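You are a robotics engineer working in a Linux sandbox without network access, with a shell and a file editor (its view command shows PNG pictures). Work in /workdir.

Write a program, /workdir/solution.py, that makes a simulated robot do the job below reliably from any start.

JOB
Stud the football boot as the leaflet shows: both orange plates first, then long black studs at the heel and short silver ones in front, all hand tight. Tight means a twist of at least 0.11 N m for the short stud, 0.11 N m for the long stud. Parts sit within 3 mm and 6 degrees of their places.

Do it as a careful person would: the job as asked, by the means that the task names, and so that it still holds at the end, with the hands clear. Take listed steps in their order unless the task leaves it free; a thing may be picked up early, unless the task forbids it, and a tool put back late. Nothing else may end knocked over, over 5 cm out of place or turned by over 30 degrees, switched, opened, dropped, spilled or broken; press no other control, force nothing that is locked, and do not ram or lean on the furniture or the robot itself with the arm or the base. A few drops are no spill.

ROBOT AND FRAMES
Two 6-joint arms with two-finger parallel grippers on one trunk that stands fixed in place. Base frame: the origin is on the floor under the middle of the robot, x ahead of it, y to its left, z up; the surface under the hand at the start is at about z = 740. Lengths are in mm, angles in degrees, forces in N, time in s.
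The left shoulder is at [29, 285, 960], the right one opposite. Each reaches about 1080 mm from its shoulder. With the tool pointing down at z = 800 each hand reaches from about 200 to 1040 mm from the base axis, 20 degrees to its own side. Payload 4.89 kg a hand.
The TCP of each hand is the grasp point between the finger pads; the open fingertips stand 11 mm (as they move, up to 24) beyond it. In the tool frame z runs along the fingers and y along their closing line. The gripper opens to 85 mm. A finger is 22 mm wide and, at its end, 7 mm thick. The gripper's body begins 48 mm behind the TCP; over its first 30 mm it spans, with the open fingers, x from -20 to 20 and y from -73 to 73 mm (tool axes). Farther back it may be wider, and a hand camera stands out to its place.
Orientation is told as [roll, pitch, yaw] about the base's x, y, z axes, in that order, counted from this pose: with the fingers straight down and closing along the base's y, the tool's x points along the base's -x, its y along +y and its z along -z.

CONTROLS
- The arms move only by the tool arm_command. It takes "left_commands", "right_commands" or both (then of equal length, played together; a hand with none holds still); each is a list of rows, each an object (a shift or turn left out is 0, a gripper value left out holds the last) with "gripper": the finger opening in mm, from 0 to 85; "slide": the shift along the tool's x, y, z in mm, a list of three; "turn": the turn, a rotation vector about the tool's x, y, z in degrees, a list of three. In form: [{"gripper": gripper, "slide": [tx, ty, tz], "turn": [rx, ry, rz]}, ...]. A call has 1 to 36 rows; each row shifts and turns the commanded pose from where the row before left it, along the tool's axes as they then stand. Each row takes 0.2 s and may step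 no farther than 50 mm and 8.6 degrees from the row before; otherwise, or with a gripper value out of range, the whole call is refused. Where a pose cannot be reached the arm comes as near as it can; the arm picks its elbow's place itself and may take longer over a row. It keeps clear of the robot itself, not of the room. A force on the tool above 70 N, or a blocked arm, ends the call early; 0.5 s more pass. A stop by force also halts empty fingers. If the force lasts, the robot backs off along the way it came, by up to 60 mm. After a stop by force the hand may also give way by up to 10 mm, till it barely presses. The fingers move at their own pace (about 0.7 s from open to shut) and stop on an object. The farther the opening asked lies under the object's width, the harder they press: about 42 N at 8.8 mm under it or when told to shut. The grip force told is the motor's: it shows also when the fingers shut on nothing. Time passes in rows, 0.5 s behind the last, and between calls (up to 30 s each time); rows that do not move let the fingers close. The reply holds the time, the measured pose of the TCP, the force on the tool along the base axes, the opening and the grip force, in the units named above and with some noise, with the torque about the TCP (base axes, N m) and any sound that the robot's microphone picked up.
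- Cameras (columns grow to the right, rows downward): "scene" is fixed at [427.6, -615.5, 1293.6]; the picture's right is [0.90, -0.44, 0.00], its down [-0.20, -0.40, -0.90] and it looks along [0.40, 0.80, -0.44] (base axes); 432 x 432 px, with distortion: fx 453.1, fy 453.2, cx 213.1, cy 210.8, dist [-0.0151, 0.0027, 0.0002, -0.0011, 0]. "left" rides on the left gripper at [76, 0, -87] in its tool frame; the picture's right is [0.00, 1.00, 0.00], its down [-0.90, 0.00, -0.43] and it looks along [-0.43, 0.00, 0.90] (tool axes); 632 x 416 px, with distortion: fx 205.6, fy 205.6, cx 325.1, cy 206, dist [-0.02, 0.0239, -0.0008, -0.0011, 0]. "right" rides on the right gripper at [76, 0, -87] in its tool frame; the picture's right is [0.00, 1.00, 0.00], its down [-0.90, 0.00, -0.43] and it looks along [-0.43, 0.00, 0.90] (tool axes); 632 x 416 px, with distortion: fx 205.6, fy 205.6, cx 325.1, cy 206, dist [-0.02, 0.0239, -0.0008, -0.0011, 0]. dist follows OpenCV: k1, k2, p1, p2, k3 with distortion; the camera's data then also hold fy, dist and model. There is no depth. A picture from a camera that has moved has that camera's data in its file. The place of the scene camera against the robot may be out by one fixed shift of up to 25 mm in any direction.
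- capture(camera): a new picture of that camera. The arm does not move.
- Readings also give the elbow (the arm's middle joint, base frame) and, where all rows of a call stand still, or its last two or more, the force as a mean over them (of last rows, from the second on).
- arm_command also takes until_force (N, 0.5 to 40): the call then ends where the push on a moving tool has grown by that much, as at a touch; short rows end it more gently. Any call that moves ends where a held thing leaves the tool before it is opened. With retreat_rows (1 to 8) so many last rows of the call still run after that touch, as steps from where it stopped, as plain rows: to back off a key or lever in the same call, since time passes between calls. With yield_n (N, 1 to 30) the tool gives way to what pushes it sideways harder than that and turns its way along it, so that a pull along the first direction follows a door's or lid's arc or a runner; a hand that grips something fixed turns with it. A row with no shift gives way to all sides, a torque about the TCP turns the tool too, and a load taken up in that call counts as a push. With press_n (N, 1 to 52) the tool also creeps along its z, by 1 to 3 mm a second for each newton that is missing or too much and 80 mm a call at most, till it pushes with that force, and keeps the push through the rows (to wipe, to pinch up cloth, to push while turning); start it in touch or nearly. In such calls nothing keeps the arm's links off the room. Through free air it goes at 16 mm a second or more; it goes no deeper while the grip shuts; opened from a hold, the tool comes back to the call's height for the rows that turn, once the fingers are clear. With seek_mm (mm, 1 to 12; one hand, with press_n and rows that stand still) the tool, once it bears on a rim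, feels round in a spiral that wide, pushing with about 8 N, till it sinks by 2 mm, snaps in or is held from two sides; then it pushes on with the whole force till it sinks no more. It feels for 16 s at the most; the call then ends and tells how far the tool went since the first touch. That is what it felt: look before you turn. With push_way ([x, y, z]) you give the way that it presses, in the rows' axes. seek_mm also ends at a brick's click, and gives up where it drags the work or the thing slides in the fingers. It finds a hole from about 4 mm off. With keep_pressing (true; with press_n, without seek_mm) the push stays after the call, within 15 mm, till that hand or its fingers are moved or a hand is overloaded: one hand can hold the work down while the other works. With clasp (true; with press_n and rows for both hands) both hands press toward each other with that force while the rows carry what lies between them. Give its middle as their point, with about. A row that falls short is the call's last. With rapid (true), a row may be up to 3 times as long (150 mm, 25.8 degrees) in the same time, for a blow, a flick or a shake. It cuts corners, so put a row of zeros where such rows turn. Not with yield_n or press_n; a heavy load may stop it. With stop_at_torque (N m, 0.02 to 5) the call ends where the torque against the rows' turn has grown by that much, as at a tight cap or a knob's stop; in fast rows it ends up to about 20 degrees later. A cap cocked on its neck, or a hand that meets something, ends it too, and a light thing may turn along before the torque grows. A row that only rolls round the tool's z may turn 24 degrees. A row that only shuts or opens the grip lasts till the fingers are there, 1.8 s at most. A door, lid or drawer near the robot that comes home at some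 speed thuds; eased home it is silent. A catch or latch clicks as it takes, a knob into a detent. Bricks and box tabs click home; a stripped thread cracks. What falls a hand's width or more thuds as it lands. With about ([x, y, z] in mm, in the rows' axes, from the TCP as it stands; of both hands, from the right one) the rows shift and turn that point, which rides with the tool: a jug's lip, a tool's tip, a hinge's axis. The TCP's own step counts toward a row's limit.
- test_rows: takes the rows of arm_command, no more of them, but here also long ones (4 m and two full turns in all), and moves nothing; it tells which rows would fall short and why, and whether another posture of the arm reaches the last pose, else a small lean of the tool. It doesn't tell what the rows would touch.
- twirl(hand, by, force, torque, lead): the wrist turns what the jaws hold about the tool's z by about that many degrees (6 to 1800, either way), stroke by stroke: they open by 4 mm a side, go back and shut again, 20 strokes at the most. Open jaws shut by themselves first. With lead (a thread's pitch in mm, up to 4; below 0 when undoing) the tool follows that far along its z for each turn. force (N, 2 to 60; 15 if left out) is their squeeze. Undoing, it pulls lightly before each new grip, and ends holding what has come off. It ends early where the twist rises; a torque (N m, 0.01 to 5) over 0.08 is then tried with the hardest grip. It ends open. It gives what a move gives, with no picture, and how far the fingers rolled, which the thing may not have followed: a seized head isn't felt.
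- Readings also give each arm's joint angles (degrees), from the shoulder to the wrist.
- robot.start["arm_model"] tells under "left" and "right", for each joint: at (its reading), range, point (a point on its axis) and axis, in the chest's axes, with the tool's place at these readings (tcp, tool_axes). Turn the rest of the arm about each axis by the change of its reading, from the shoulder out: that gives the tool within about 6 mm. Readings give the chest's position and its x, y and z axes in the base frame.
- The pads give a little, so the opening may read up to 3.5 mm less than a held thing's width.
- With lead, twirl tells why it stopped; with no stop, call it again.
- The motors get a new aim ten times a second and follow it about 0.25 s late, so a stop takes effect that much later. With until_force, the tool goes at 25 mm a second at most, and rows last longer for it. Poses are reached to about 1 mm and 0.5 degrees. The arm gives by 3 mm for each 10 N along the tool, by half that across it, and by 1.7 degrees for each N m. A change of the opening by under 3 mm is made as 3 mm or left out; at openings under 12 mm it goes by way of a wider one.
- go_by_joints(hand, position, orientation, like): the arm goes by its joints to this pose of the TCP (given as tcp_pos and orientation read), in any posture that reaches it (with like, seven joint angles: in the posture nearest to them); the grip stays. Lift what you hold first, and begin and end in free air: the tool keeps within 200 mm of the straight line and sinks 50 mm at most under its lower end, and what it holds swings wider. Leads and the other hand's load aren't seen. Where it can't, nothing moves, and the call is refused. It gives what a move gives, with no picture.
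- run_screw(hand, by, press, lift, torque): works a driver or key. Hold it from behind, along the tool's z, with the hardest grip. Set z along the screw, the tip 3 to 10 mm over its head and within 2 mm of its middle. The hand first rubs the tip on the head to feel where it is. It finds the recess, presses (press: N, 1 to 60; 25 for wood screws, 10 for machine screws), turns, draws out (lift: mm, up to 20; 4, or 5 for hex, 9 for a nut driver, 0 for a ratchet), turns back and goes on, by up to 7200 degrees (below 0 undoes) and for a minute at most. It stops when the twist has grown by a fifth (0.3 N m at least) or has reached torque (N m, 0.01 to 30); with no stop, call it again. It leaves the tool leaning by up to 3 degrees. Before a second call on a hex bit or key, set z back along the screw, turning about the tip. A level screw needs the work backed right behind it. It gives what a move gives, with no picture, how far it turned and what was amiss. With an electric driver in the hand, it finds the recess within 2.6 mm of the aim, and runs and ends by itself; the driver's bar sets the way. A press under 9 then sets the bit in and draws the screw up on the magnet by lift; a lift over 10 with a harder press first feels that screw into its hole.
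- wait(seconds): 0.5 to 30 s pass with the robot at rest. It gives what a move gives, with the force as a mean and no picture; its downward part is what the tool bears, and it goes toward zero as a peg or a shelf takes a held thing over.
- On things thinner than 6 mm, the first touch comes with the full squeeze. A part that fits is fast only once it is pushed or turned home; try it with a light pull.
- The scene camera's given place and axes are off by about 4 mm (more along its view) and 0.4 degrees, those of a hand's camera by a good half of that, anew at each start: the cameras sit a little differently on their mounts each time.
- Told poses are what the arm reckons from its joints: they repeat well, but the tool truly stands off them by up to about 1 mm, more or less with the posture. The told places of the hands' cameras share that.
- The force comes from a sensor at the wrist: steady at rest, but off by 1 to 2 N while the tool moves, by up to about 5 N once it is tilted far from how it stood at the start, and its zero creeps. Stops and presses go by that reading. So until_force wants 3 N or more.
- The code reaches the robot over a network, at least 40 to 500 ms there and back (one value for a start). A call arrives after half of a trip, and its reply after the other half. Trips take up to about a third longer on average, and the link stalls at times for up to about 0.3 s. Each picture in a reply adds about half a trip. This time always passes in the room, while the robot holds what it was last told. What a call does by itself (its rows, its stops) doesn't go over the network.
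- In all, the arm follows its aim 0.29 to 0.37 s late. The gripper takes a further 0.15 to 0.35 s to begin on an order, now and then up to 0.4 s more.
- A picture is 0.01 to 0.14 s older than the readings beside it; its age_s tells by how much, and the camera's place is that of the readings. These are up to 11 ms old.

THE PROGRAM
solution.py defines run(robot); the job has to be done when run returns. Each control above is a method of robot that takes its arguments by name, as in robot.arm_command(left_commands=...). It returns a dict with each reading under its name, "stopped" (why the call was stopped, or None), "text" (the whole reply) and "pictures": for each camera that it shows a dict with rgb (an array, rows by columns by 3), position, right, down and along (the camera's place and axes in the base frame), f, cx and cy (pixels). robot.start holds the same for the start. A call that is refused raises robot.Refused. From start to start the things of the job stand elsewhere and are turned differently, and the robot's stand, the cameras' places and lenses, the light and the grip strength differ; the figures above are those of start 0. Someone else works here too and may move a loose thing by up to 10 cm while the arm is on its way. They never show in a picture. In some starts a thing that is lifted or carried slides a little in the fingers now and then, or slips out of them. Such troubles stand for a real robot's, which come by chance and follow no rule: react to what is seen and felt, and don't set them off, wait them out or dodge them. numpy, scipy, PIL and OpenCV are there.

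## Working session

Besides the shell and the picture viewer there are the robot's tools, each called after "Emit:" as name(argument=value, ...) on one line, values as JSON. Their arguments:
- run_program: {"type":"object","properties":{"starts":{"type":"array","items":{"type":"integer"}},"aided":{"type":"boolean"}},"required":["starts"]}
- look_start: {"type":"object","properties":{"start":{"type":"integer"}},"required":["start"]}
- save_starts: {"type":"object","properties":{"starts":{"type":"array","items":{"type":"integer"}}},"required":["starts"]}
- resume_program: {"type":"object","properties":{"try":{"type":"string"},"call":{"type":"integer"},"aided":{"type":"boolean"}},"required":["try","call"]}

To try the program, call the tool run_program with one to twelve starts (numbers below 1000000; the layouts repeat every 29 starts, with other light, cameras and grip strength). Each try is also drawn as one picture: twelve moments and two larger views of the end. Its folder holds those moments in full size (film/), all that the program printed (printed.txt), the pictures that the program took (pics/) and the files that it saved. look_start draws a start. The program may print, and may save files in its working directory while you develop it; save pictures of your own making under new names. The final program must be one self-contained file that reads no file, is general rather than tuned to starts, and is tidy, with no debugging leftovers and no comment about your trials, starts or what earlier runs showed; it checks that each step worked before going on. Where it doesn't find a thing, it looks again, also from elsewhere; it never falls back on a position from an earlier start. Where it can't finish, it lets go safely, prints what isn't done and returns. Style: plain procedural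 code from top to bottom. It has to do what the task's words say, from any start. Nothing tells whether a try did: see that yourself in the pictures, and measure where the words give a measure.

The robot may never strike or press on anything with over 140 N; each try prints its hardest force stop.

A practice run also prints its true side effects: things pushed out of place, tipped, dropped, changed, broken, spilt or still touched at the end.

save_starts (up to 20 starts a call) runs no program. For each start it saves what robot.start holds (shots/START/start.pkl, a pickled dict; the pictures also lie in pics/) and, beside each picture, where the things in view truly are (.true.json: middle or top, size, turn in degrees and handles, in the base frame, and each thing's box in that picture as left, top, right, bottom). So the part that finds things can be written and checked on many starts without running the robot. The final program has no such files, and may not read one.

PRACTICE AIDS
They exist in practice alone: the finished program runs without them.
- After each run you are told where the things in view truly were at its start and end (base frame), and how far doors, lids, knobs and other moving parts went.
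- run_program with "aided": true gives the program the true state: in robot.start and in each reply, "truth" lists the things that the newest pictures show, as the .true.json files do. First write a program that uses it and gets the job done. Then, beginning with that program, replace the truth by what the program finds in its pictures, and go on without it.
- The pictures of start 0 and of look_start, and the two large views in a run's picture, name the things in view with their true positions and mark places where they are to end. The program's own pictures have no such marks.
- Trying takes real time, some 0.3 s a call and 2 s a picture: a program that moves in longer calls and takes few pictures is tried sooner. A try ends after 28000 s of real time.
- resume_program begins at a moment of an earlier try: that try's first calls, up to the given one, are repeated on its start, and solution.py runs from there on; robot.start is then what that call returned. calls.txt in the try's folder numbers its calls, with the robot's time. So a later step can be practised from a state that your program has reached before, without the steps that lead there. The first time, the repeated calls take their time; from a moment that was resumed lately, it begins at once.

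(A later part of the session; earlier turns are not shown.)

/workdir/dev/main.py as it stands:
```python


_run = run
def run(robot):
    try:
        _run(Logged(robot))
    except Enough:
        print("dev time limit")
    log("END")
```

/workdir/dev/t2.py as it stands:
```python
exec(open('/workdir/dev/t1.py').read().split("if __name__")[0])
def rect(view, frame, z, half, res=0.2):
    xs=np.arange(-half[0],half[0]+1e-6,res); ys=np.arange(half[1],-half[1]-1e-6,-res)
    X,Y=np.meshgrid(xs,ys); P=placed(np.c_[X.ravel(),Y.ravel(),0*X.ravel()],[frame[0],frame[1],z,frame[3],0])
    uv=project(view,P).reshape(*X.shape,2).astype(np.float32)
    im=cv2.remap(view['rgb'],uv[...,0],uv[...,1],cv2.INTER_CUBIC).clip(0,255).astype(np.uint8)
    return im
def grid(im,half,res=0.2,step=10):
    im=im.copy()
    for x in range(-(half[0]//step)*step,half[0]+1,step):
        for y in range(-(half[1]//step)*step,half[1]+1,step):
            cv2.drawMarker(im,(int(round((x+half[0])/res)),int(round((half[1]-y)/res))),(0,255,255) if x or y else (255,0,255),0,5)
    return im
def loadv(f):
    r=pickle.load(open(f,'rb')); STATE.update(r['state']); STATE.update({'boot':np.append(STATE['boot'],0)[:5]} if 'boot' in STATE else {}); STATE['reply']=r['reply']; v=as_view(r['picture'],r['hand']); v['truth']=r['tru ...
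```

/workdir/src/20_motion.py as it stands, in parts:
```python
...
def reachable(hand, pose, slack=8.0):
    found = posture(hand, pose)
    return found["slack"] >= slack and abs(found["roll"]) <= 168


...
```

```bash
cd /workdir && cut -c1-170 runs/019_start96/log.txt
```

```text
start z931.5 yaw144.9 F[0.5, 0.0, 0.4] Tz0.000 g23.7  [(-76.0, 900.0)]
 down z920.6 yaw144.9 F[-0.1, -0.4, 0.5] Tz0.020 g23.7 
 shut z920.8 yaw144.9 F[-1.6, -1.5, 0.5] Tz0.000 g17.9 
   z920.8 yaw139.8 F[-2.7, -1.9, 0.4] Tz0.050 g17.9  [(-81.0, 900.0)]
   z920.8 yaw134.3 F[-2.5, -1.8, 0.9] Tz0.080 g17.9  [(-87.0, 900.0)]
   z920.9 yaw129.1 F[-3.3, -1.8, 1.3] Tz0.060 g17.9  [(-92.0, 900.0)]
   z920.9 yaw123.5 F[-3.6, -1.6, -0.2] Tz0.090 g17.9  [(-97.0, 900.0)]
   z921.0 yaw118.4 F[-1.2, -3.6, 0.3] Tz0.110 g17.9  [(-100.0, 900.0)]
   z921.2 yaw112.8 F[-1.5, -3.6, 0.9] Tz0.070 g17.9  [(-101.0, 900.0)]
stroke 920.7 2.7 12 {} -> [(-101.0, 900.0)]
 touch z933.5 yaw144.8 F[-0.7, -0.2, 1.5] Tz0.010 g0.0 stopped in row 6 (left hand): the force on the tool changed by as much
 pressed z933.4 yaw144.7 F[-3.2, 1.6, 19.8] Tz0.030 g0.0  [810.7, 18.6, 933.4]
   z933.4 yaw139.7 F[-0.6, 2.0, 20.6] Tz0.100 g0.0  [0.05, 0.01, 0.1] [811.0, 18.4, 933.4]
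   z933.4 yaw134.1 F[-0.5, -0.6, 20.0] Tz0.080 g0.0  [-0.09, 0.09, 0.08] [811.3, 18.1, 933.4]
   z933.4 yaw128.7 F[-0.3, -1.8, 20.1] Tz0.030 g0.0  [-0.05, 0.05, 0.03] [811.3, 17.6, 933.4]
   z933.4 yaw123.2 F[-0.3, -1.4, 20.4] Tz0.100 g0.0  [-0.08, 0.13, 0.1] [811.4, 17.3, 933.4]
   z933.5 yaw117.8 F[0.0, -2.0, 20.2] Tz0.090 g0.0  [0.02, 0.18, 0.09] [811.5, 17.0, 933.5]
   z933.5 yaw112.5 F[2.2, -2.9, 20.4] Tz0.100 g0.0  [-0.13, 0.2, 0.1] [811.4, 16.8, 933.5]
   z933.5 yaw107.3 F[1.1, -4.0, 20.7] Tz0.100 g0.0  [-0.03, 0.13, 0.1] [811.2, 16.7, 933.5]
   z933.5 yaw101.8 F[0.9, -3.0, 20.3] Tz0.070 g0.0  [-0.14, 0.08, 0.07] [811.0, 16.5, 933.5]
press 20 -> [(-101.0, 900.0)]
 touch z933.6 yaw144.7 F[-0.8, 0.0, 0.3] Tz-0.010 g0.0 stopped in row 6 (left hand): the force on the tool changed by as much
 pressed z933.5 yaw144.7 F[-5.7, 4.1, 25.9] Tz-0.100 g0.0  [809.8, 18.4, 933.5]
   z933.5 yaw139.7 F[-4.8, 3.1, 29.7] Tz0.140 g0.0  [-0.08, 0.09, 0.14] [810.1, 18.4, 933.5]
   z933.5 yaw134.2 F[-3.5, 1.9, 30.3] Tz0.130 g0.0  [0.04, 0.19, 0.13] [810.4, 18.3, 933.5]
   z933.5 yaw128.8 F[-3.4, 2.1, 29.4] Tz0.070 g0.0  [0.04, 0.23, 0.07] [810.7, 17.9, 933.5]
   z933.5 yaw123.5 F[-1.7, -0.2, 29.3] Tz0.130 g0.0  [-0.02, 0.23, 0.13] [811.0, 17.6, 933.5]
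   z933.5 yaw118.0 F[-2.2, -0.5, 30.0] Tz0.130 g0.0  [0.03, 0.19, 0.13] [811.0, 17.4, 933.5]
   z933.3 yaw112.8 F[-1.4, -0.4, 31.3] Tz0.150 g0.0  [-0.04, 0.27, 0.15] [811.0, 17.2, 933.3]
   z933.3 yaw107.5 F[-2.1, -0.4, 30.9] Tz0.040 g0.0  [0.02, 0.21, 0.04] [811.0, 17.0, 933.3]
   z933.3 yaw101.9 F[-0.1, -1.9, 28.8] Tz0.130 g0.0  [-0.09, 0.23, 0.13] [810.9, 16.7, 933.3]
press 30 -> [(-103.0, 900.0)]
 touch z933.4 yaw145.3 F[0.4, 0.5, 0.7] Tz0.000 g0.0 stopped in row 6 (left hand): the force on the tool changed by as much
 pressed z933.3 yaw145.3 F[-3.9, 2.9, 30.6] Tz0.000 g0.0  [810.5, 18.7, 933.3]
   z933.2 yaw140.2 F[-5.3, 2.7, 40.2] Tz0.070 g0.0  [0.02, 0.23, 0.07] [810.6, 18.6, 933.2]
   z933.2 yaw134.6 F[-4.1, 3.2, 39.4] Tz0.100 g0.0  [-0.02, 0.32, 0.1] [810.8, 18.2, 933.2]
   z933.2 yaw129.1 F[-3.4, -0.1, 38.6] Tz0.170 g0.0  [0.03, 0.25, 0.17] [811.2, 18.1, 933.2]
   z933.3 yaw124.0 F[-2.6, 0.2, 40.9] Tz0.100 g0.0  [-0.02, 0.33, 0.1] [811.1, 17.6, 933.3]
   z933.3 yaw118.3 F[-3.4, 0.2, 40.7] Tz0.160 g0.0  [-0.07, 0.24, 0.16] [811.2, 17.3, 933.3]
   z933.3 yaw113.0 F[-1.1, -1.6, 40.8] Tz0.150 g0.0  [0.04, 0.33, 0.15] [811.6, 17.0, 933.3]
   z933.3 yaw107.7 F[-1.0, -3.3, 40.1] Tz0.090 g0.0  [0.0, 0.15, 0.09] [811.5, 16.8, 933.3]
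   z933.3 yaw102.1 F[-0.7, -2.7, 38.9] Tz0.170 g0.0  [-0.01, 0.29, 0.17] [811.4, 16.5, 933.3]
press 40 -> [(-105.0, 900.0)]
 touch z933.5 yaw144.7 F[1.0, 0.4, 0.7] Tz-0.010 g0.0 stopped in row 6 (left hand): the force on the tool changed by as much
 pressed z933.4 yaw144.7 F[-4.1, 2.4, 31.4] Tz0.120 g0.0  [810.6, 18.4, 933.4]
   z933.3 yaw139.7 F[-4.5, 2.6, 39.9] Tz0.130 g0.0  [0.06, 0.33, 0.13] [810.8, 18.3, 933.3]
   z933.3 yaw134.3 F[-3.0, 0.8, 38.6] Tz0.150 g0.0  [-0.04, 0.18, 0.15] [810.9, 18.0, 933.3]
   z933.3 yaw128.8 F[-3.8, 0.1, 40.8] Tz0.190 g0.0  [0.04, 0.22, 0.19] [811.1, 17.8, 933.3]
   z933.3 yaw123.5 F[-3.5, 0.6, 40.6] Tz0.050 g0.0  [0.01, 0.33, 0.05] [811.4, 17.3, 933.3]
   z933.3 yaw118.2 F[-0.7, -1.6, 39.9] Tz0.140 g0.0  [-0.12, 0.25, 0.14] [811.5, 17.0, 933.3]
   z933.2 yaw112.4 F[-0.4, -2.5, 38.4] Tz0.170 g0.0  [-0.05, 0.26, 0.17] [811.4, 16.6, 933.2]
   z933.2 yaw107.4 F[-2.1, -1.5, 39.7] Tz0.170 g0.0  [-0.11, 0.17, 0.17] [811.4, 16.3, 933.2]
   z933.2 yaw101.8 F[-1.3, -3.5, 40.7] Tz0.180 g0.0  [0.09, 0.24, 0.18] [811.3, 16.1, 933.2]
press 40 -> [(-106.0, 900.0)]
 touch z933.6 yaw144.9 F[0.3, 0.2, 1.3] Tz0.000 g0.0 stopped in row 6 (left hand): the force on the tool changed by as much
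 pressed z933.5 yaw144.9 F[-4.1, 2.0, 31.0] Tz-0.010 g0.0  [810.7, 18.1, 933.5]
   z933.4 yaw140.0 F[-5.6, 3.1, 49.4] Tz0.170 g0.0  [0.01, 0.34, 0.17] [810.8, 17.9, 933.4]
   z933.4 yaw134.5 F[-4.5, 0.9, 48.7] Tz0.240 g0.0  [0.05, 0.22, 0.24] [810.9, 17.7, 933.4]
   z933.3 yaw129.2 F[-3.9, 0.8, 50.1] Tz0.200 g0.0  [0.05, 0.3, 0.2] [810.9, 17.5, 933.3]
   z933.3 yaw123.7 F[-3.9, -0.6, 51.0] Tz0.210 g0.0  [0.03, 0.18, 0.21] [811.0, 17.3, 933.3]
   z933.3 yaw118.2 F[-2.4, -2.3, 49.0] Tz0.170 g0.0  [0.09, 0.13, 0.17] [811.1, 17.0, 933.3]
   z933.3 yaw113.1 F[-2.0, -1.1, 50.4] Tz0.170 g0.0  [0.01, 0.31, 0.17] [811.2, 16.7, 933.3]
   z933.3 yaw107.6 F[-3.9, -1.5, 51.2] Tz0.200 g0.0  [0.02, 0.17, 0.2] [811.3, 16.6, 933.3]
   z933.2 yaw102.0 F[-0.9, -0.9, 51.2] Tz0.160 g0.0  [-0.06, 0.48, 0.16] [811.1, 16.2, 933.2]
press 50 -> [(-108.0, 900.0)]
```

```bash
cd /workdir && ls shots | wc -l; python3 - <<'E'
exec(open('/workdir/dev/t3.py').read())
import json,glob
loadv('runs/018_start96/v_004.pkl')
for y in range(-150,260,30):
    xs=[max(x for x in range(800,1100,2) if reachable(h,np.array([x,y,939,0,0.]),3)) for h in HANDS]
    print(y,xs)
E
ls shots/0 shots/0/pics 2>/dev/null; cat shots/0/pics/000_scene.true.json | head -c 1500
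```

```text
29
shots/0:
pics
start.pkl

shots/0/pics:
000_left.json
000_left.png
000_left.true.json
000_right.json
000_right.png
000_right.true.json
000_scene.json
000_scene.png
000_scene.true.json
{"time_s": 0.0, "things": [{"name": "forefoot plate", "centre": [739.0, 244.0, 768.0], "size": [90.0, 83.0, 16.0], "yaw": -87.0, "tilt": 0, "foot_top_z": [760.0, 776.0], "box": [144, 238, 187, 264]}, {"name": "heel plate", "centre": [842.0, 251.0, 762.0], "size": [44.0, 66.0, 5.0], "yaw": -87.0, "tilt": 0, "foot_top_z": [760.0, 765.0], "box": [192, 233, 216, 246]}, {"name": "short stud", "centre": [746.0, -61.0, 765.0], "size": [19.0, 19.0, 19.0], "yaw": -101.0, "tilt": 0, "foot_top_z": [756.0, 775.0], "box": [226, 322, 237, 333]}, {"name": "short stud", "centre": [727.0, -159.0, 765.0], "size": [19.0, 19.0, 19.0], "yaw": -101.0, "tilt": 0, "foot_top_z": [756.0, 775.0], "box": [244, 361, 256, 375]}, {"name": "short stud", "centre": [897.0, -141.0, 750.0], "size": [19.0, 19.0, 19.0], "yaw": 120.0, "tilt": 0, "foot_top_z": [740.0, 759.0], "box": [322, 331, 334, 342]}, {"name": "short stud", "centre": [789.0, -120.0, 765.0], "size": [19.0, 19.0, 19.0], "yaw": -101.0, "tilt": 0, "foot_top_z": [756.0, 775.0], "box": [265, 334, 276, 347]}, {"name": "long stud", "centre": [736.0, -110.0, 768.0], "size": [19.0, 19.0, 24.0], "yaw": -101.0, "tilt": 0, "foot_top_z": [756.0, 780.0], "box": [235, 338, 246, 353]}, {"name": "long stud", "centre": [779.0, -169.0, 768.0], "size": [19.0, 19.0, 24.0], "yaw": -101.0, "tilt": 0, "foot_top_z": [756.0, 780.0], "box": [276, 352, 288, 369]}, {"name": "stud holder", "centre": [763.0, -115.0, 750.0], "size": [150.0, 100.0, 20.0], "yaw": -101.0, "tilt":Traceback (most recent call last):
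  File "<stdin>", line 5, in <module>
ValueError: max() iterable argument is empty
```

```bash
cd /workdir && grep -E -v "^#[0-9]+ t|capture" runs/018_start91/log.txt | cut -c1-220 | sed -n 8,110p
```

```text
   held forefoot [-0.84, 0.0, -1.97, -0.12, 0.75] 0.26
   touch True [0.14, -0.3, 3.43, 0.09, -0.05]
   truth-held [0.2, 0.5, -1.3] -90.0 0 expected lean -0.2
   held forefoot [-0.84, 0.09, 0.09, -0.12, -0.12] 0.25
   touch True [0.88, -0.3, 3.83, -0.0, -0.05]
   truth-held [0.3, 0.4, -0.8] -90.0 0 expected lean -0.2
   held forefoot [-0.66, 0.09, 0.0, 0.12, -0.12] 0.23
   touch True [-2.66, 0.3, 5.43, 0.09, -0.05]
   truth-held [0.4, 0.1, -0.7] -90.0 0 expected lean -0.2
   held forefoot [-0.66, 0.09, -0.09, 0.0, 0.0] 0.24
   touch True [-0.0, 2.0, 5.53, 0.09, -0.05]
   truth-held [-0.0, 0.5, -0.7] -90.0 0 expected lean -0.2
   held forefoot [-0.75, 0.09, 0.09, 0.12, -0.12] 0.24
   touch True [-0.46, -1.34, 1.03, 0.1, -0.15]
   seated? [-0.84, -1.41, 0.84, -0.12, 0.0] 0.21
   plate heel [908.0, 338.3, 760.0, 39.7, 0.0] [912.9, 338.6, 757.0, 37.7, 2.0] 0.21
   seated? [4.12, 4.88, -10.5, -8.5, 0.0] 0.02
   seated? [4.12, 4.88, -10.5, -8.5, 0.0] 0.02
   plate heel [911.0, 338.3, 760.0, 37.2, 0.0] [910.1, 339.1, 760.9, 37.4, 1.0] 0.21
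   refit heel [-0.38, 1.22, 0.0, 0.12, 0.0] 0.21
   truth-held [-1.7, -0.3, -4.5] -90.0 7 expected lean 0.1
   held heel [-0.75, -0.19, -2.81, -0.25, 6.75] 0.23
   touch True [-0.48, -0.67, 1.14, 0.03, 0.05]
   seated? [-0.84, -0.47, 1.59, -0.12, 0.0] 0.23
   spots [(23, 'l', [850.0, 111.0, 898.0]), (47, 'l', [856.0, -293.0, 768.0]), (44, 'l', [828.0, -227.0, 768.0]), (44, 's', [965.0, -233.0, 750.0]), (43, 's', [852.0, -180.0, 768.0]), (38, 's', [810.0, -275.0, 768.0]), (
   stud short [964.8, -232.6, 750.0] [969.1, -232.0, 751.0, 327.0, 98.0] [(98, 39.2), (29, 29.2), (0, 26.5), (180, 25.9), (29, 11.2), (98, 8.7), (0, 6.2), (180, 3.6)] 2
   plan 133.1 False right [960.9, -226.6, 768.3, -33.0, 24.0] [969.6, -232.2, 749.7, -33.0, 98.0] [-1.9, -0.0, 21.2] 0.0
   refit short [0.7, 0.2, 0.0, 0.0, 0.0] 42.1 True
   spots [(43, 'l', [826.0, -225.0, 768.0]), (42, 's', [664.0, 49.0, 750.0]), (34, 's', [849.0, -183.0, 768.0]), (32, 'l', [853.0, -292.0, 768.0]), (30, 's', [839.0, -156.0, 768.0]), (28, 's', [810.0, -278.0, 768.0]), (2
   stud short [663.8, 48.8, 750.0] [663.5, 48.9, 745.1, 219.0, 29.0] [(29, 40.4), (0, 37.7), (180, 35.7), (98, 33.8), (29, 19.9), (0, 17.1), (98, 15.1), (180, 8.9)] 2
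   plan 11.1 True right [669.0, 53.3, 768.4, 39.0, -24.0] [663.7, 48.9, 744.7, 39.0, -29.0] [-3.3, 0.0, 24.4] 296.8
   refit short [0.0, 0.3, 0.0, 0.0, 0.0] 37.9 False
   touch [0.0, 0.0, -0.8]
   pull [-0.3, 2.8, -3.6] 0.1
   caught 93.71428571428572
   turned 124.9 True
   twists [0.05, 0.03, 0.02, 0.03, 0.03, 0.02, 0.03, 0.02, 0.02, 0.05, 0.04] 0.02 0.03
   twist 0.007 124.9
   turned 179.4 False
   turned 257.5 True
   twists [0.06, 0.03, 0.04, 0.06, 0.04, 0.1, 0.11, 0.15, 0.14, 0.11, 0.11] 0.04 -0.01
   twist 0.113 257.5
   turned 312.2 True
   twists [0.04, 0.03, 0.04, 0.03, 0.05, 0.06, 0.1, 0.1, 0.13, 0.12, 0.13] 0.02 0.0
   twist 0.11 312.2
   turned 366.5 True
   twists [0.03, 0.04, 0.08, 0.09, 0.08, 0.07, 0.08, 0.12, 0.1, 0.07, 0.11] 0.03 -0.01
   twist 0.09 366.5
   turned 421.0 True
   twists [0.03, 0.05, 0.05, 0.07, 0.08, 0.1, 0.1, 0.1, 0.1, 0.13, 0.12] -0.0 0.02
   twist 0.103 421.0
   turned 476.0 True
   twists [0.03, 0.01, 0.04, 0.04, 0.04, 0.04, 0.06, 0.04, 0.03, 0.06, 0.04] 0.01 0.02
   twist 0.028 476.0
   turned 530.6 False
   turned 858.6 False
   turned 1186.5 False
TROUBLE The short stud for socket 3 it does not come tight
   spots [(42, 'l', [826.0, -225.0, 768.0]), (34, 'l', [855.0, -293.0, 768.0]), (34, 's', [854.0, -186.0, 768.0]), (30, 's', [839.0, -156.0, 768.0]), (26, 's', [810.0, -278.0, 768.0]), (24, 'l', [888.0, -165.0, 750.0]), 
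   stud short [853.6, -186.5, 768.0] [850.8, -180.1, 760.1, 0.0, 0.0] [(98, 2.8), (29, 0.8), (0, -2.4), (180, -4.8), (0, 42.1), (98, 29.4), (29, 29.0), (180, 22.8)] 2
   plan -0.3 True right [850.8, -180.1, 785.9, -22.5, 0.0] [850.8, -180.1, 760.0, -22.5, 0.0] [0.0, 0.0, 25.9] 328.0
   refit short [0.3, -0.3, 0.0, 0.0, 0.0] 43.5 False
   touch [0.0, 0.0, 9.6]
   pull [1.9, 0.9, -0.8] 2.4
   touch [1.8, 0.0, 4.4]
   pull [0.8, 1.5, -1.0] 2.0
   touch [-1.8, 0.0, 4.6]
   pull [1.2, 0.0, -1.1] 2.3
   touch [0.0, 1.8, 4.4]
   pull [1.4, 0.2, -1.1] 2.6
   touch [0.0, -1.8, 4.4]
   pull [1.1, 0.8, -0.8] 3.1
TROUBLE The short stud for socket 3 its thread does not catch
   spots [(43, 'l', [826.0, -225.0, 768.0]), (38, 's', [658.0, 50.0, 750.0]), (33, 'l', [853.0, -291.0, 768.0]), (28, 's', [810.0, -278.0, 768.0]), (26, 's', [880.0, -254.0, 768.0]), (25, 's', [846.0, -159.0, 768.0]), (2
   stud short [657.6, 50.5, 750.0] [657.8, 47.5, 744.0, 276.0, 29.0] [(29, 39.9), (0, 37.4), (180, 31.7), (98, 28.8), (29, 20.5), (98, 19.4), (0, 18.3), (180, 10.2)] 2
   plan 12.2 True right [656.9, 54.3, 768.4, 96.0, -24.0] [657.6, 47.5, 744.7, 96.0, -29.0] [-3.3, 0.0, 24.4] 296.8
   refit short [-0.3, 0.0, 0.0, 0.0, 0.0] 35.8 False
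TROUBLE The short stud for socket 3 stopped in row 5 (right hand): the held thing left the tool; the commanded pose is now the measured one
   spots [(42, 'l', [826.0, -225.0, 768.0]), (37, 's', [665.0, 36.0, 750.0]), (33, 'l', [855.0, -293.0, 768.0]), (28, 's', [808.0, -276.0, 768.0]), (27, 's', [879.0, -253.0, 768.0]), (26, 'l', [860.0, -152.0, 750.0]), (2
   stud short [665.4, 36.2, 750.0] [665.2, 44.1, 751.9, 114.0, 98.0] [(98, 39.2), (180, 33.8), (29, 31.4), (0, 27.1), (29, 21.7), (98, 20.0), (0, 17.5), (180, 7.3)] 2
   plan 134.1 False right [669.8, 35.3, 768.3, 117.0, 24.0] [665.1, 44.5, 749.7, 117.0, 98.0] [-1.9, 0.0, 21.2] 0.0
   refit short [-0.8, 0.5, 0.0, 0.0, 0.0] 40.7 False
TROUBLE The short stud for socket 3 stopped in row 7 (right hand): the held thing left the tool; the commanded pose is now the measured one
   spots [(43, 'l', [826.0, -225.0, 768.0]), (39, 's', [694.0, -15.0, 750.0]), (34, 'l', [853.0, -291.0, 768.0]), (28, 's', [810.0, -278.0, 768.0]), (25, 's', [839.0, -161.0, 768.0]), (25, 's', [882.0, -254.0, 768.0]), (
   stud short [693.8, -14.8, 750.0] [698.2, -18.3, 750.9, 294.0, 98.0] [(98, 41.2), (180, 27.8), (29, 27.5), (0, 26.1), (29, 18.0), (98, 15.2), (0, 9.8), (180, 7.4)] 2
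   plan 134.1 False right [693.9, -8.3, 768.3, -66.0, 24.0] [698.2, -17.8, 749.7, -66.0, 98.0] [-1.9, -0.0, 21.2] 0.0
   refit short [0.0, -1.8, 0.0, 0.0, 0.0] 38.0 False
   spots [(23, 'l', [815.0, 129.0, 898.0]), (44, 'l', [826.0, -225.0, 768.0]), (41, 's', [661.0, 49.0, 750.0]), (33, 'l', [853.0, -292.0, 768.0]), (28, 's', [810.0, -278.0, 768.0]), (26, 's', [846.0, -159.0, 768.0]), (26
   stud short [660.7, 48.9, 750.0] [660.7, 48.4, 744.5, 231.0, 29.0] [(29, 39.1), (0, 36.1), (180, 35.0), (98, 31.8), (29, 23.9), (0, 19.3), (98, 18.5), (180, 11.4)] 2
   plan 11.3 True right [664.8, 53.8, 768.4, 51.0, -24.0] [660.5, 48.4, 744.7, 51.0, -29.0] [-3.3, -0.0, 24.4] 296.8
   refit short [0.3, 0.3, 0.0, 0.0, 0.0] 41.9 False
   touch [0.0, 0.0, 9.6]
   pull [1.9, -0.5, -1.5] 2.1
   touch [1.8, 0.0, 5.2]
   pull [1.1, 0.2, -1.5] 2.2
   touch [-1.8, 0.0, 5.4]
   pull [1.7, -0.2, -1.6] 2.9
   touch [0.0, 1.8, 5.2]
   pull [1.6, 0.0, -1.6] 3.1
   touch [0.0, -1.8, 5.4]
   pull [2.1, 0.7, -1.0] 2.5
TROUBLE The short stud for socket 3 its thread does not catch
   spots [(42, 's', [658.0, 49.0, 750.0]), (42, 'l', [826.0, -225.0, 768.0]), (32, 'l', [853.0, -292.0, 768.0]), (26, 's', [810.0, -278.0, 768.0]), (24, 's', [837.0, -165.0, 768.0]), (24, 's', [880.0, -254.0, 768.0]), (2
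```

```bash
cd /workdir && ls && wc -l src/* dev/* && cat mk.sh && cat src/10_head.py src/20_motion.py
```

```text
dev
mk.sh
pics
runs
shots
solution.py
src
start0
v
    73 src/10_head.py
   361 src/20_motion.py
   171 src/30_vision.py
    75 src/35_plates_seen.py
   129 src/40_studs_seen.py
   133 src/50_search.py
   153 src/60_handling.py
    94 src/65_plates.py
   201 src/70_studs.py
    49 src/90_run.py
    51 dev/a.py
    28 dev/angles.py
     8 dev/boots.pkl
    48 dev/brass0.py
     8 dev/e1.py
    47 dev/e2.py
    37 dev/e3.py
     9 dev/ed.py
    16 dev/fails.py
    34 dev/geo.py
    15 dev/held.py
    37 dev/lib0.py
    46 dev/log.py
    15 dev/m.py
     9 dev/main.py
    21 dev/mont.py
    51 dev/padcal.py
    30 dev/pv.py
    25 dev/t1.py
    18 dev/t10.py
    15 dev/t2.py
    23 dev/t3.py
    13 dev/t4.py
    22 dev/t5.py
    19 dev/t6.py
    25 dev/t7.py
    16 dev/t8.py
    17 dev/t9.py
    25 dev/x1.py
  2167 total
#!/bin/bash
cd /workdir; cat src/*.py dev/log.py dev/main.py > solution.py; python3 -c "import ast;ast.parse(open('solution.py').read())" && python3 -m pyflakes solution.py 2>/dev/null | head
"""Stud a football boot: forefoot plate, heel plate, four short studs, two long studs.

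Lengths are in mm and angles in degrees, in the robot's base frame. A hand's pose is
[x, y, z, yaw, lean]: the TCP, the heading of the hand (its camera is behind it), and
how far the fingers point forward from straight down. The closing line is always level.
"""
import itertools

import cv2
import numpy as np
from scipy.ndimage import map_coordinates
from scipy.spatial.transform import Rotation

HANDS = ("left", "right")
UP = np.array([0.0, 0.0, 1.0])
DOWN_AXES = np.diag([-1.0, 1.0, -1.0])

# Heights of the table, of the stand's foot, of the tops of the wooden boards and of the sole.
TABLE, STAND, BOARD, SOLE = 740.0, 752.0, 760.0, 890.0
PLATE_THICKNESS = 5.0
MOUTH = SOLE + PLATE_THICKNESS
TRAVEL = 965.0
HOVER = 28.0

# The boot in its own frame: x toward the toe, from the middle of the forefoot sockets.
SOCKETS = np.array([[-144, -18], [-144, 22], [-29, -27], [-29, 27], [29, -26], [29, 20]], float)
# Bolts and the collar of the stand, which shine like studs.
BOLTS = np.array([[-160, -35], [-160, 35], [-20, -35], [-20, 35], [-124, -16]], float)
# Rows of x, the sole's two edges, and the height of the boot's lowest point.
BOOT_SHAPE = np.array([[-187, -6, 8, 812], [-180, -24, 24, 803], [-165, -38, 34, 800],
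                       [-140, -46, 37, 800], [-70, -45, 37, 800], [-35, -50, 44, 808],
                       [10, -52, 52, 820], [40, -46, 51, 829], [65, -32, 42, 838],
                       [80, -16, 28, 852], [88, 0, 10, 864]], float)

# Places round the boot from which the table is searched.
LOOKOUTS = np.array([[170, -60], [-310, -60], [-60, -190], [200, 60], [-280, 60], [330, -130], [-60, 20]], float)

# The plates: outline and holes, place on the boot as x, y and yaw, the turns that leave them
# looking the same, and the height on them that the fingertips stay above.
PLATES = {
    "forefoot": {"outline": np.array([[-45, -31.8], [-36.3, -40.5], [32.5, -38.8], [45, -26.5],
                                      [45, 24.5], [35, 34.8], [-36.3, 42.8], [-45, 34]]),
                 "holes": SOCKETS[2:] + [0, 1.5], "place": [0, -1.5, 0], "alike": [0], "ledge": 5.8},
    "heel": {"outline": np.array([[-33, -12], [-18.5, -22], [18.5, -22], [33, -12],
                                  [33, 12], [18.5, 22], [-18.5, 22], [-33, 12]]),
             "holes": np.array([[-20, 0], [20, 0]], float), "place": [-144, 2, 90], "alike": [0, 180], "ledge": 0.0}}

# How wide each part is where it is gripped, and how far the fingers open for it.
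WIDTH = {"forefoot": 10.0, "heel": 44.0, "short": 18.0, "long": 18.0}
OPENING = {"forefoot": 32.0, "heel": 62.0, "short": 32.0, "long": 32.0}

# The studs: which go where, their length above the flange's underside, and the ways they
# can rest, as tilts: standing, leaning on the flange, lying, and head down.
STUD_ORDER = [(2, "short"), (3, "short"), (4, "short"), (5, "short"), (0, "long"), (1, "long")]
STUD_LENGTH = {"short": 15.0, "long": 20.0}
THREAD_LENGTH = 4.0
STANDING, LEANING, LYING, HEAD_DOWN = 0.0, 29.0, 98.0, 180.0
SNUG, TIGHT, FIRM = 0.08, 0.115, 0.17
STROKE_OPENING = 23.5

# Sideways offsets to try when a part does not go home at once.
NUDGES = np.array([[0, 0], [1, 0], [-1, 0], [0, 1], [0, -1], [1, 1], [-1, -1], [1, -1], [-1, 1]], float)

# Size and enlargement of the patch of a picture in which a stud is measured.
PATCH, ZOOM = 360, 3

STATE = {}


class Trouble(Exception):
    """A step did not go as planned; the message says how."""


# ---------------------------------------------------------------- geometry

def unit(v):
    return v / np.linalg.norm(v, axis=-1, keepdims=True)


def heading(angle):
    """Level unit vector(s) at this angle from the base's x."""
    angle = np.radians(angle)
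    return np.stack([np.cos(angle), np.sin(angle), 0 * angle], -1)


def bearing(v):
    return np.degrees(np.arctan2(v[1], v[0]))


def wrap(angle, middle=0.0):
    return (angle - middle + 180.0) % 360.0 - 180.0 + middle


def upright(yaw, lean):
    """Unit vector(s) that point up from a thing with this yaw and lean."""
    lean = np.radians(lean)[..., None]
    return np.cos(lean) * UP - np.sin(lean) * heading(yaw)


def placed(points, poses):
    """Points of a thing's own frame in the base frame, for one pose of the thing or many."""
    poses = np.asarray(poses, float)[..., None, :]
    yaw, lean = poses[..., 3], poses[..., 4]
    return (poses[..., :3] + points[..., :1] * upright(yaw, lean - 90)
            + points[..., 1:2] * heading(yaw + 90) + points[..., 2:] * upright(yaw, lean))


def at_height(points, z):
    return np.column_stack([points, np.full(len(points), z)])


def circle(radius, count):
    return radius * heading(np.arange(count) * 360.0 / count)


def axes_of(pose):
    return Rotation.from_euler("yz", [-pose[4], pose[3]], degrees=True).as_matrix() @ DOWN_AXES


def shifted(pose, shift):
    return np.concatenate([pose[:3] + shift, pose[3:]])


def holding(point, yaw, lean, offset):
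    """The hand's pose at which a point with this offset in the tool frame lies here."""
    pose = np.append(point, [yaw, lean])
    return shifted(pose, -axes_of(pose) @ offset)


def flipped(pose):
    """The pose turned by half a turn about its own upright."""
    return pose * [1, 1, 1, 1, -1] + [0, 0, 0, 180, 0]


def distance(a, b):
    """Level distance of two places."""
    return np.hypot(a[0] - b[0], a[1] - b[1])


def climb(score, start, steps, reach=1, halvings=5):
    """Maximise a score that takes many rows of parameters, on ever finer grids."""
    best, steps = np.array(start, float), np.array(steps, float)
    while halvings:
        grid = itertools.product(*[range(-reach, reach + 1) if step else [0] for step in steps])
        tried = best + np.array(list(grid)) * steps
        scores, reach = score(tried), 1
        if scores.max() > scores[len(scores) // 2] + 1e-4:
            best = tried[scores.argmax()]
        else:
            steps, halvings = steps / 2, halvings - 1
    return best, scores.max()


# ---------------------------------------------------------------- the arms

def arm_sizes(start, hand):
    """Shoulder, side offset and link lengths of an arm, from the robot's own model."""
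    model = start["arm_model"][hand]
    point, across = np.array(model["point"]), np.array(model["axis"][1])
    links = np.diff(point[[1, 3, 4]], axis=0)
    links -= np.outer(links @ across, across)
    return {"shoulder": point[0] + start["chest position"],
            "offset": (point[6] - point[0]) @ across,
            "length": np.linalg.norm(links, axis=1).sum(),
            "wrist": np.linalg.norm(point[6] - point[5] - ((point[6] - point[5]) @ model["axis"][6])
                                    * np.array(model["axis"][6])),
            "hand": abs((model["tcp"] - point[5]) @ model["axis"][6])}


def posture(hand, pose):
    """Stretch left in the arm, roll of the last joint, the arm's heading, and its wrist joints."""
    arm, axes = STATE["arms"][hand], axes_of(pose)
    wrist = pose[:3] - arm["hand"] * axes[:, 2]
    away = (wrist - arm["shoulder"])[:2]
    ahead = bearing(away) - np.degrees(np.arcsin(arm["offset"] / max(np.hypot(*away), 200.0)))
    side = heading(ahead + 90)
    outward = unit(np.cross(axes[:, 2], side))
    inner = wrist - arm["wrist"] * outward
    span = inner - arm["shoulder"]
    roll = np.degrees(np.arctan2(-axes[:, 1] @ outward, -axes[:, 0] @ outward))
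    return {"slack": arm["length"] - np.hypot(span @ heading(ahead), span[2]),
            "roll": wrap(roll, pose[3] - ahead), "ahead": ahead,
            "joints": np.array([wrist, inner, inner - arm["offset"] * side])}


def ahead_at(hand, point):
    """The yaw at which the hand points along its arm, above this point."""
    return posture(hand, np.array([point[0], point[1], TRAVEL, 0, 0]))["ahead"]


def reachable(hand, pose, slack=8.0):
    found = posture(hand, pose)
    return found["slack"] >= slack and abs(found["roll"]) <= 168


def within_reach(hand, pose):
    """The pose, drawn in toward the shoulder as far as the arm's length asks."""
    for _ in range(4):
        found = posture(hand, pose)
        pose = shifted(pose, -max(0.0, 7.0 - found["slack"]) * heading(found["ahead"]))
    return pose


# ---------------------------------------------------------------- moving

def reading(hand, name):
    return np.array(STATE["reply"][hand + "_" + name], float)


def measured_axes(hand):
    return Rotation.from_euler("xyz", reading(hand, "orientation"), degrees=True).as_matrix() @ DOWN_AXES


def aim(hand):
    return STATE["aim"][hand].copy()


def measured_pose(hand):
    axes, place = measured_axes(hand), reading(hand, "tcp_pos")
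    yaw = wrap(bearing(axes[:, 1]) - 90, ahead_at(hand, place))
    return np.append(place, [yaw, np.degrees(np.arctan2(axes[:, 2] @ heading(yaw), -axes[2, 2]))])


def take_measured_as_aim(hand):
    STATE["aim"][hand], STATE["aim_axes"][hand] = measured_pose(hand), measured_axes(hand)


def off_aim(hand):
    """How far the hand is from its aim: the shift in mm, or twice the turn in degrees."""
    turn = Rotation.from_matrix(STATE["aim_axes"][hand].T @ measured_axes(hand)).magnitude()
    return max(np.linalg.norm(reading(hand, "tcp_pos") - aim(hand)[:3]), 2 * np.degrees(turn))


def between(start, end, step, turn):
    """Evenly spaced poses from after start to end."""
    count = max(np.linalg.norm(end[:3] - start[:3]) / step, np.hypot(*(end - start)[3:]) / turn, 1)
    return list(np.linspace(start, end, int(np.ceil(count)) + 1)[1:])


def along(poses, step=45.0, turn=8.0):
    return [pose for start, end in zip(poses, poses[1:]) for pose in between(start, end, step, turn)]


def play(hand, steps, **options):
    """Run steps that are poses or finger openings. Returns why a call was stopped, if one was."""
    for first in range(0, len(steps), 36):
        poses, axes, rows = [aim(hand)], STATE["aim_axes"][hand], []
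        for step in steps[first:first + 36]:
            if np.ndim(step) == 0:
                rows.append({"gripper": float(step)})
                continue
            turn = Rotation.from_matrix(axes.T @ axes_of(step)).as_rotvec(degrees=True)
            rows.append({"slide": ((step[:3] - poses[-1][:3]) @ axes).round(4).tolist(), "turn": turn.round(4).tolist()})
            poses, axes = poses + [step], axes_of(step)
        try:
            STATE["reply"] = STATE["robot"].arm_command(**{hand + "_commands": rows}, **options)
        except STATE["robot"].Refused as refusal:
            raise Trouble("the robot refused a move (%s)" % refusal) from None
        STATE["aim"][hand], STATE["aim_axes"][hand] = poses[-1], axes
        stopped = STATE["reply"]["stopped"]
        if stopped and len(poses) > 1:
            passed = np.array(along(poses, 0.2, 0.2))
            pose = passed[np.linalg.norm(passed - measured_pose(hand), axis=1).argmin()]
            STATE["aim"][hand], STATE["aim_axes"][hand] = pose, axes_of(pose)
        if off_aim(hand) > 7:
            take_measured_as_aim(hand)
            stopped = stopped or "the arm fell short"
        if aim(hand)[2] > TRAVEL - 2:
            STATE["way_out"][hand] = []
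        if stopped:
            return stopped
    return None


def move(hand, *poses, step=45.0, opening=None, **options):
    """Go through free air in straight lines, and come to rest at the last pose."""
    if off_aim(hand) > 1.5:
        take_measured_as_aim(hand)
    first = [] if opening is None else [opening]
    stopped = play(hand, first + along([aim(hand), *poses], step) + [poses[-1]], **options)
    if stopped:
        raise Trouble(stopped)


def arrive(hand, pose):
    """Go a short way to a pose, and correct what the arm missed."""
    move(hand, pose, step=15)
    miss = pose[:3] - reading(hand, "tcp_pos")
    if np.hypot(*miss[:2]) > 0.8:
        play(hand, [shifted(pose, 0.8 * miss)] * 2)
        STATE["aim"][hand] = pose


def feel(hand, shift, force=4.0):
    """Move slowly by this shift; True if something was touched on the way."""
    return bool(play(hand, along([aim(hand), shifted(aim(hand), shift)], 2.0), until_force=force))


def aloft(hand, pose):
    """The pose at a height at which the hand clears everything on the table."""
    return within_reach(hand, shifted(pose, max(0.0, TRAVEL - pose[2]) * UP))


def travel(hand, way, opening=None):
    """Leave by the way the hand came, cross over and come down along this way.
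    Among the things on the table the hand goes slowly, and stops at a touch."""
    make_way_for(hand)
    rise(hand, aloft(hand, way[0]), opening=opening)
    STATE["way_out"][hand] = way[::-1]
    poses = along([aim(hand), *way], 25)
    low = [pose for pose in poses if pose[2] < min(way[-1][2] + 30, BOARD + 80)]
    move(hand, *poses[:len(poses) - len(low)])
    if low:
        move(hand, *low, until_force=12.0)


def rise(hand, *poses, opening=None):
    way = [aim(hand)] + [pose for pose in STATE["way_out"][hand] if pose[2] > aim(hand)[2] + 2]
    way.append(aloft(hand, way[-1]))
    move(hand, *along(way, 25), *[within_reach(hand, pose) for pose in along([way[-1], *poses], 40, 7.9)])
    if opening is not None and abs(reading(hand, "finger_gap") - opening) > 3:
        play(hand, [opening])


def rest_pose(hand):
    return np.append(STATE["arms"][hand]["shoulder"] * [1, 0.95, 1] + [440, 0, 120], [0, 0])


def park(hand):
    if np.linalg.norm(aim(hand) - rest_pose(hand)) > 20:
        rise(hand, rest_pose(hand))


def make_way_for(hand):
    park(HANDS[hand == "left"])


# ---------------------------------------------------------------- keeping clear

def fingertip(opening):
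    """How far the fingertips stand beyond the TCP; they swing on links 57 mm long."""
    return np.sqrt(57.15 ** 2 - (opening / 2 - 5.5) ** 2) - 32.85


def hand_boxes(opening):
    """Boxes (low and high corner) round the hand's half with y > 0, in the tool frame."""
    y, tip = opening / 2, fingertip(opening)
    return np.array([[[-11, y, tip - 38], [11, y + 7, tip]],
                     [[-9, y, tip - 45], [9, y + 12.5, tip - 7]],
                     [[-14, y, tip - 62], [14, y + 34, tip - 42]],
                     [[-20, y - 4, tip - 78], [20, min(y + 45, 73), tip - 62]],
                     [[-20, 0, -88], [20, min(y + 53, 73), -48]],
                     [[-36, 0, -290], [36, 22, -98]],
                     [[-22, 0, -290], [22, 40, -88]],
                     [[-31, 0, -290], [31, 31, -98]],
                     [[-56, 0, -123], [-28, 16, -83]],
                     [[64, 0, -118], [90, 22, -82]],
                     [[40, 0, -125], [101, 22, -98]]], float)


def box_corners(boxes):
    return np.stack([boxes[:, pick, [0, 1, 2]] for pick in itertools.product((0, 1), repeat=3)], 1)


def clearance(hand, pose, opening, cloud):
    """Distance of the hand and wrist from the table and from a cloud of points.
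    The fingers, whose place is known best, are allowed 5 mm closer than the rest."""
    axes, boxes = axes_of(pose), hand_boxes(opening)
    credit = np.where(np.arange(len(boxes)) < 2, 5.0, 0.0)
    local = (cloud - pose[:3]) @ axes
    local[:, 1] = np.abs(local[:, 1])
    local = local[(np.abs(local[:, 0]) < 130) & (local[:, 1] < 105) & (local[:, 2] < 55)]
    outside = np.maximum(np.maximum(boxes[:, :1] - local, local - boxes[:, 1:]), 0)
    to_cloud = np.linalg.norm(outside, axis=2).min(1, initial=99.0)
    to_table = (box_corners(boxes) @ axes[2]).min(1) + pose[2] - TABLE
    inside = np.where(to_cloud > 0, 1.0, 0.0)
    joints = posture(hand, pose)["joints"]
    to_wrist = min(np.linalg.norm(cloud - joints[:, None], axis=2).min(), joints[:, 2].min() - TABLE) - 72
    return min((np.minimum(to_cloud, to_table) + credit * inside).min(), to_wrist)


def on_boot(points):
    return placed(np.array(points, float), STATE["boot"])


def boot_points():
    """Points on the boot's surface, in its own frame."""
    points = []
    for x in np.arange(BOOT_SHAPE[0, 0], BOOT_SHAPE[-1, 0] + 1, 5.5):
        near, far, low = (np.interp(x, BOOT_SHAPE[:, 0], BOOT_SHAPE[:, k]) for k in (1, 2, 3))
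        for angle in np.radians(np.arange(0, 181, 12)):
            points.append([x, (near + far + (far - near) * np.cos(angle)) / 2,
                           SOLE - 15 - (SOLE - 15 - low) * np.sqrt(abs(np.sin(angle)))])
        points += [[x, y, SOLE] for y in np.linspace(near, far, 9)]
    return points


def stud_cloud(place, length=20.0):
    return place + np.vstack([circle(9.5, 12) + UP, circle(8.7, 12) + 9 * UP, circle(6.5, 8) + length * UP])


def fixed_cloud():
    """Points on the boot with what has been fitted to it, on its stand, and on the leaflet behind it."""
    points = boot_points()
    points += [[x, y, STAND] for x in range(-172, 3, 12) for y in range(-52, 53, 13)]
    points += [p + [-105, 0, z] for p in circle(26, 12) for z in range(755, 805, 12)]
    points += [[x, 170 + 0.8 * rise, TABLE + rise] for x in range(-270, 200, 20) for rise in range(0, 280, 20)]
    for name, plate in PLATES.items():
        if name in STATE["done"]:
            x, y, yaw = plate["place"]
            points += list(placed(plate_edges(name)[0], [x, y, MOUTH, yaw, 0]))
    if "forefoot" in STATE["done"]:
        points += [[x, y, MOUTH + z] for x in np.linspace(-13, 13, 7) for y in (-6.5, 3.5) for z in (3, 7, 11)]
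    for number, kind in STUD_ORDER:
        if number in STATE["done"]:
            points += list(stud_cloud(np.append(SOCKETS[number], MOUTH), STUD_LENGTH[kind]))
    return on_boot(points)


def is_clear(hand, pose, opening, cloud):
    return reachable(hand, pose) and clearance(hand, pose, opening, cloud) >= 5.5


def way_in(hand, pose, opening, cloud):
    """Poses from aloft down to a little before this pose along which the hand stays clear, or None."""
    if not is_clear(hand, pose, opening, cloud):
        return None
    forward = axes_of(pose)[:, 2]
    for back in (0, 50, 110, 180) if pose[4] else (0,):
        entry = within_reach(hand, shifted(pose, -(HOVER + back) * forward))
        way = [aloft(hand, entry), entry, within_reach(hand, shifted(pose, -HOVER * forward))]
        if all(clearance(hand, passed, opening, cloud) >= 5.5 for passed in along(way + [pose], 14)):
            return way
    return None
```

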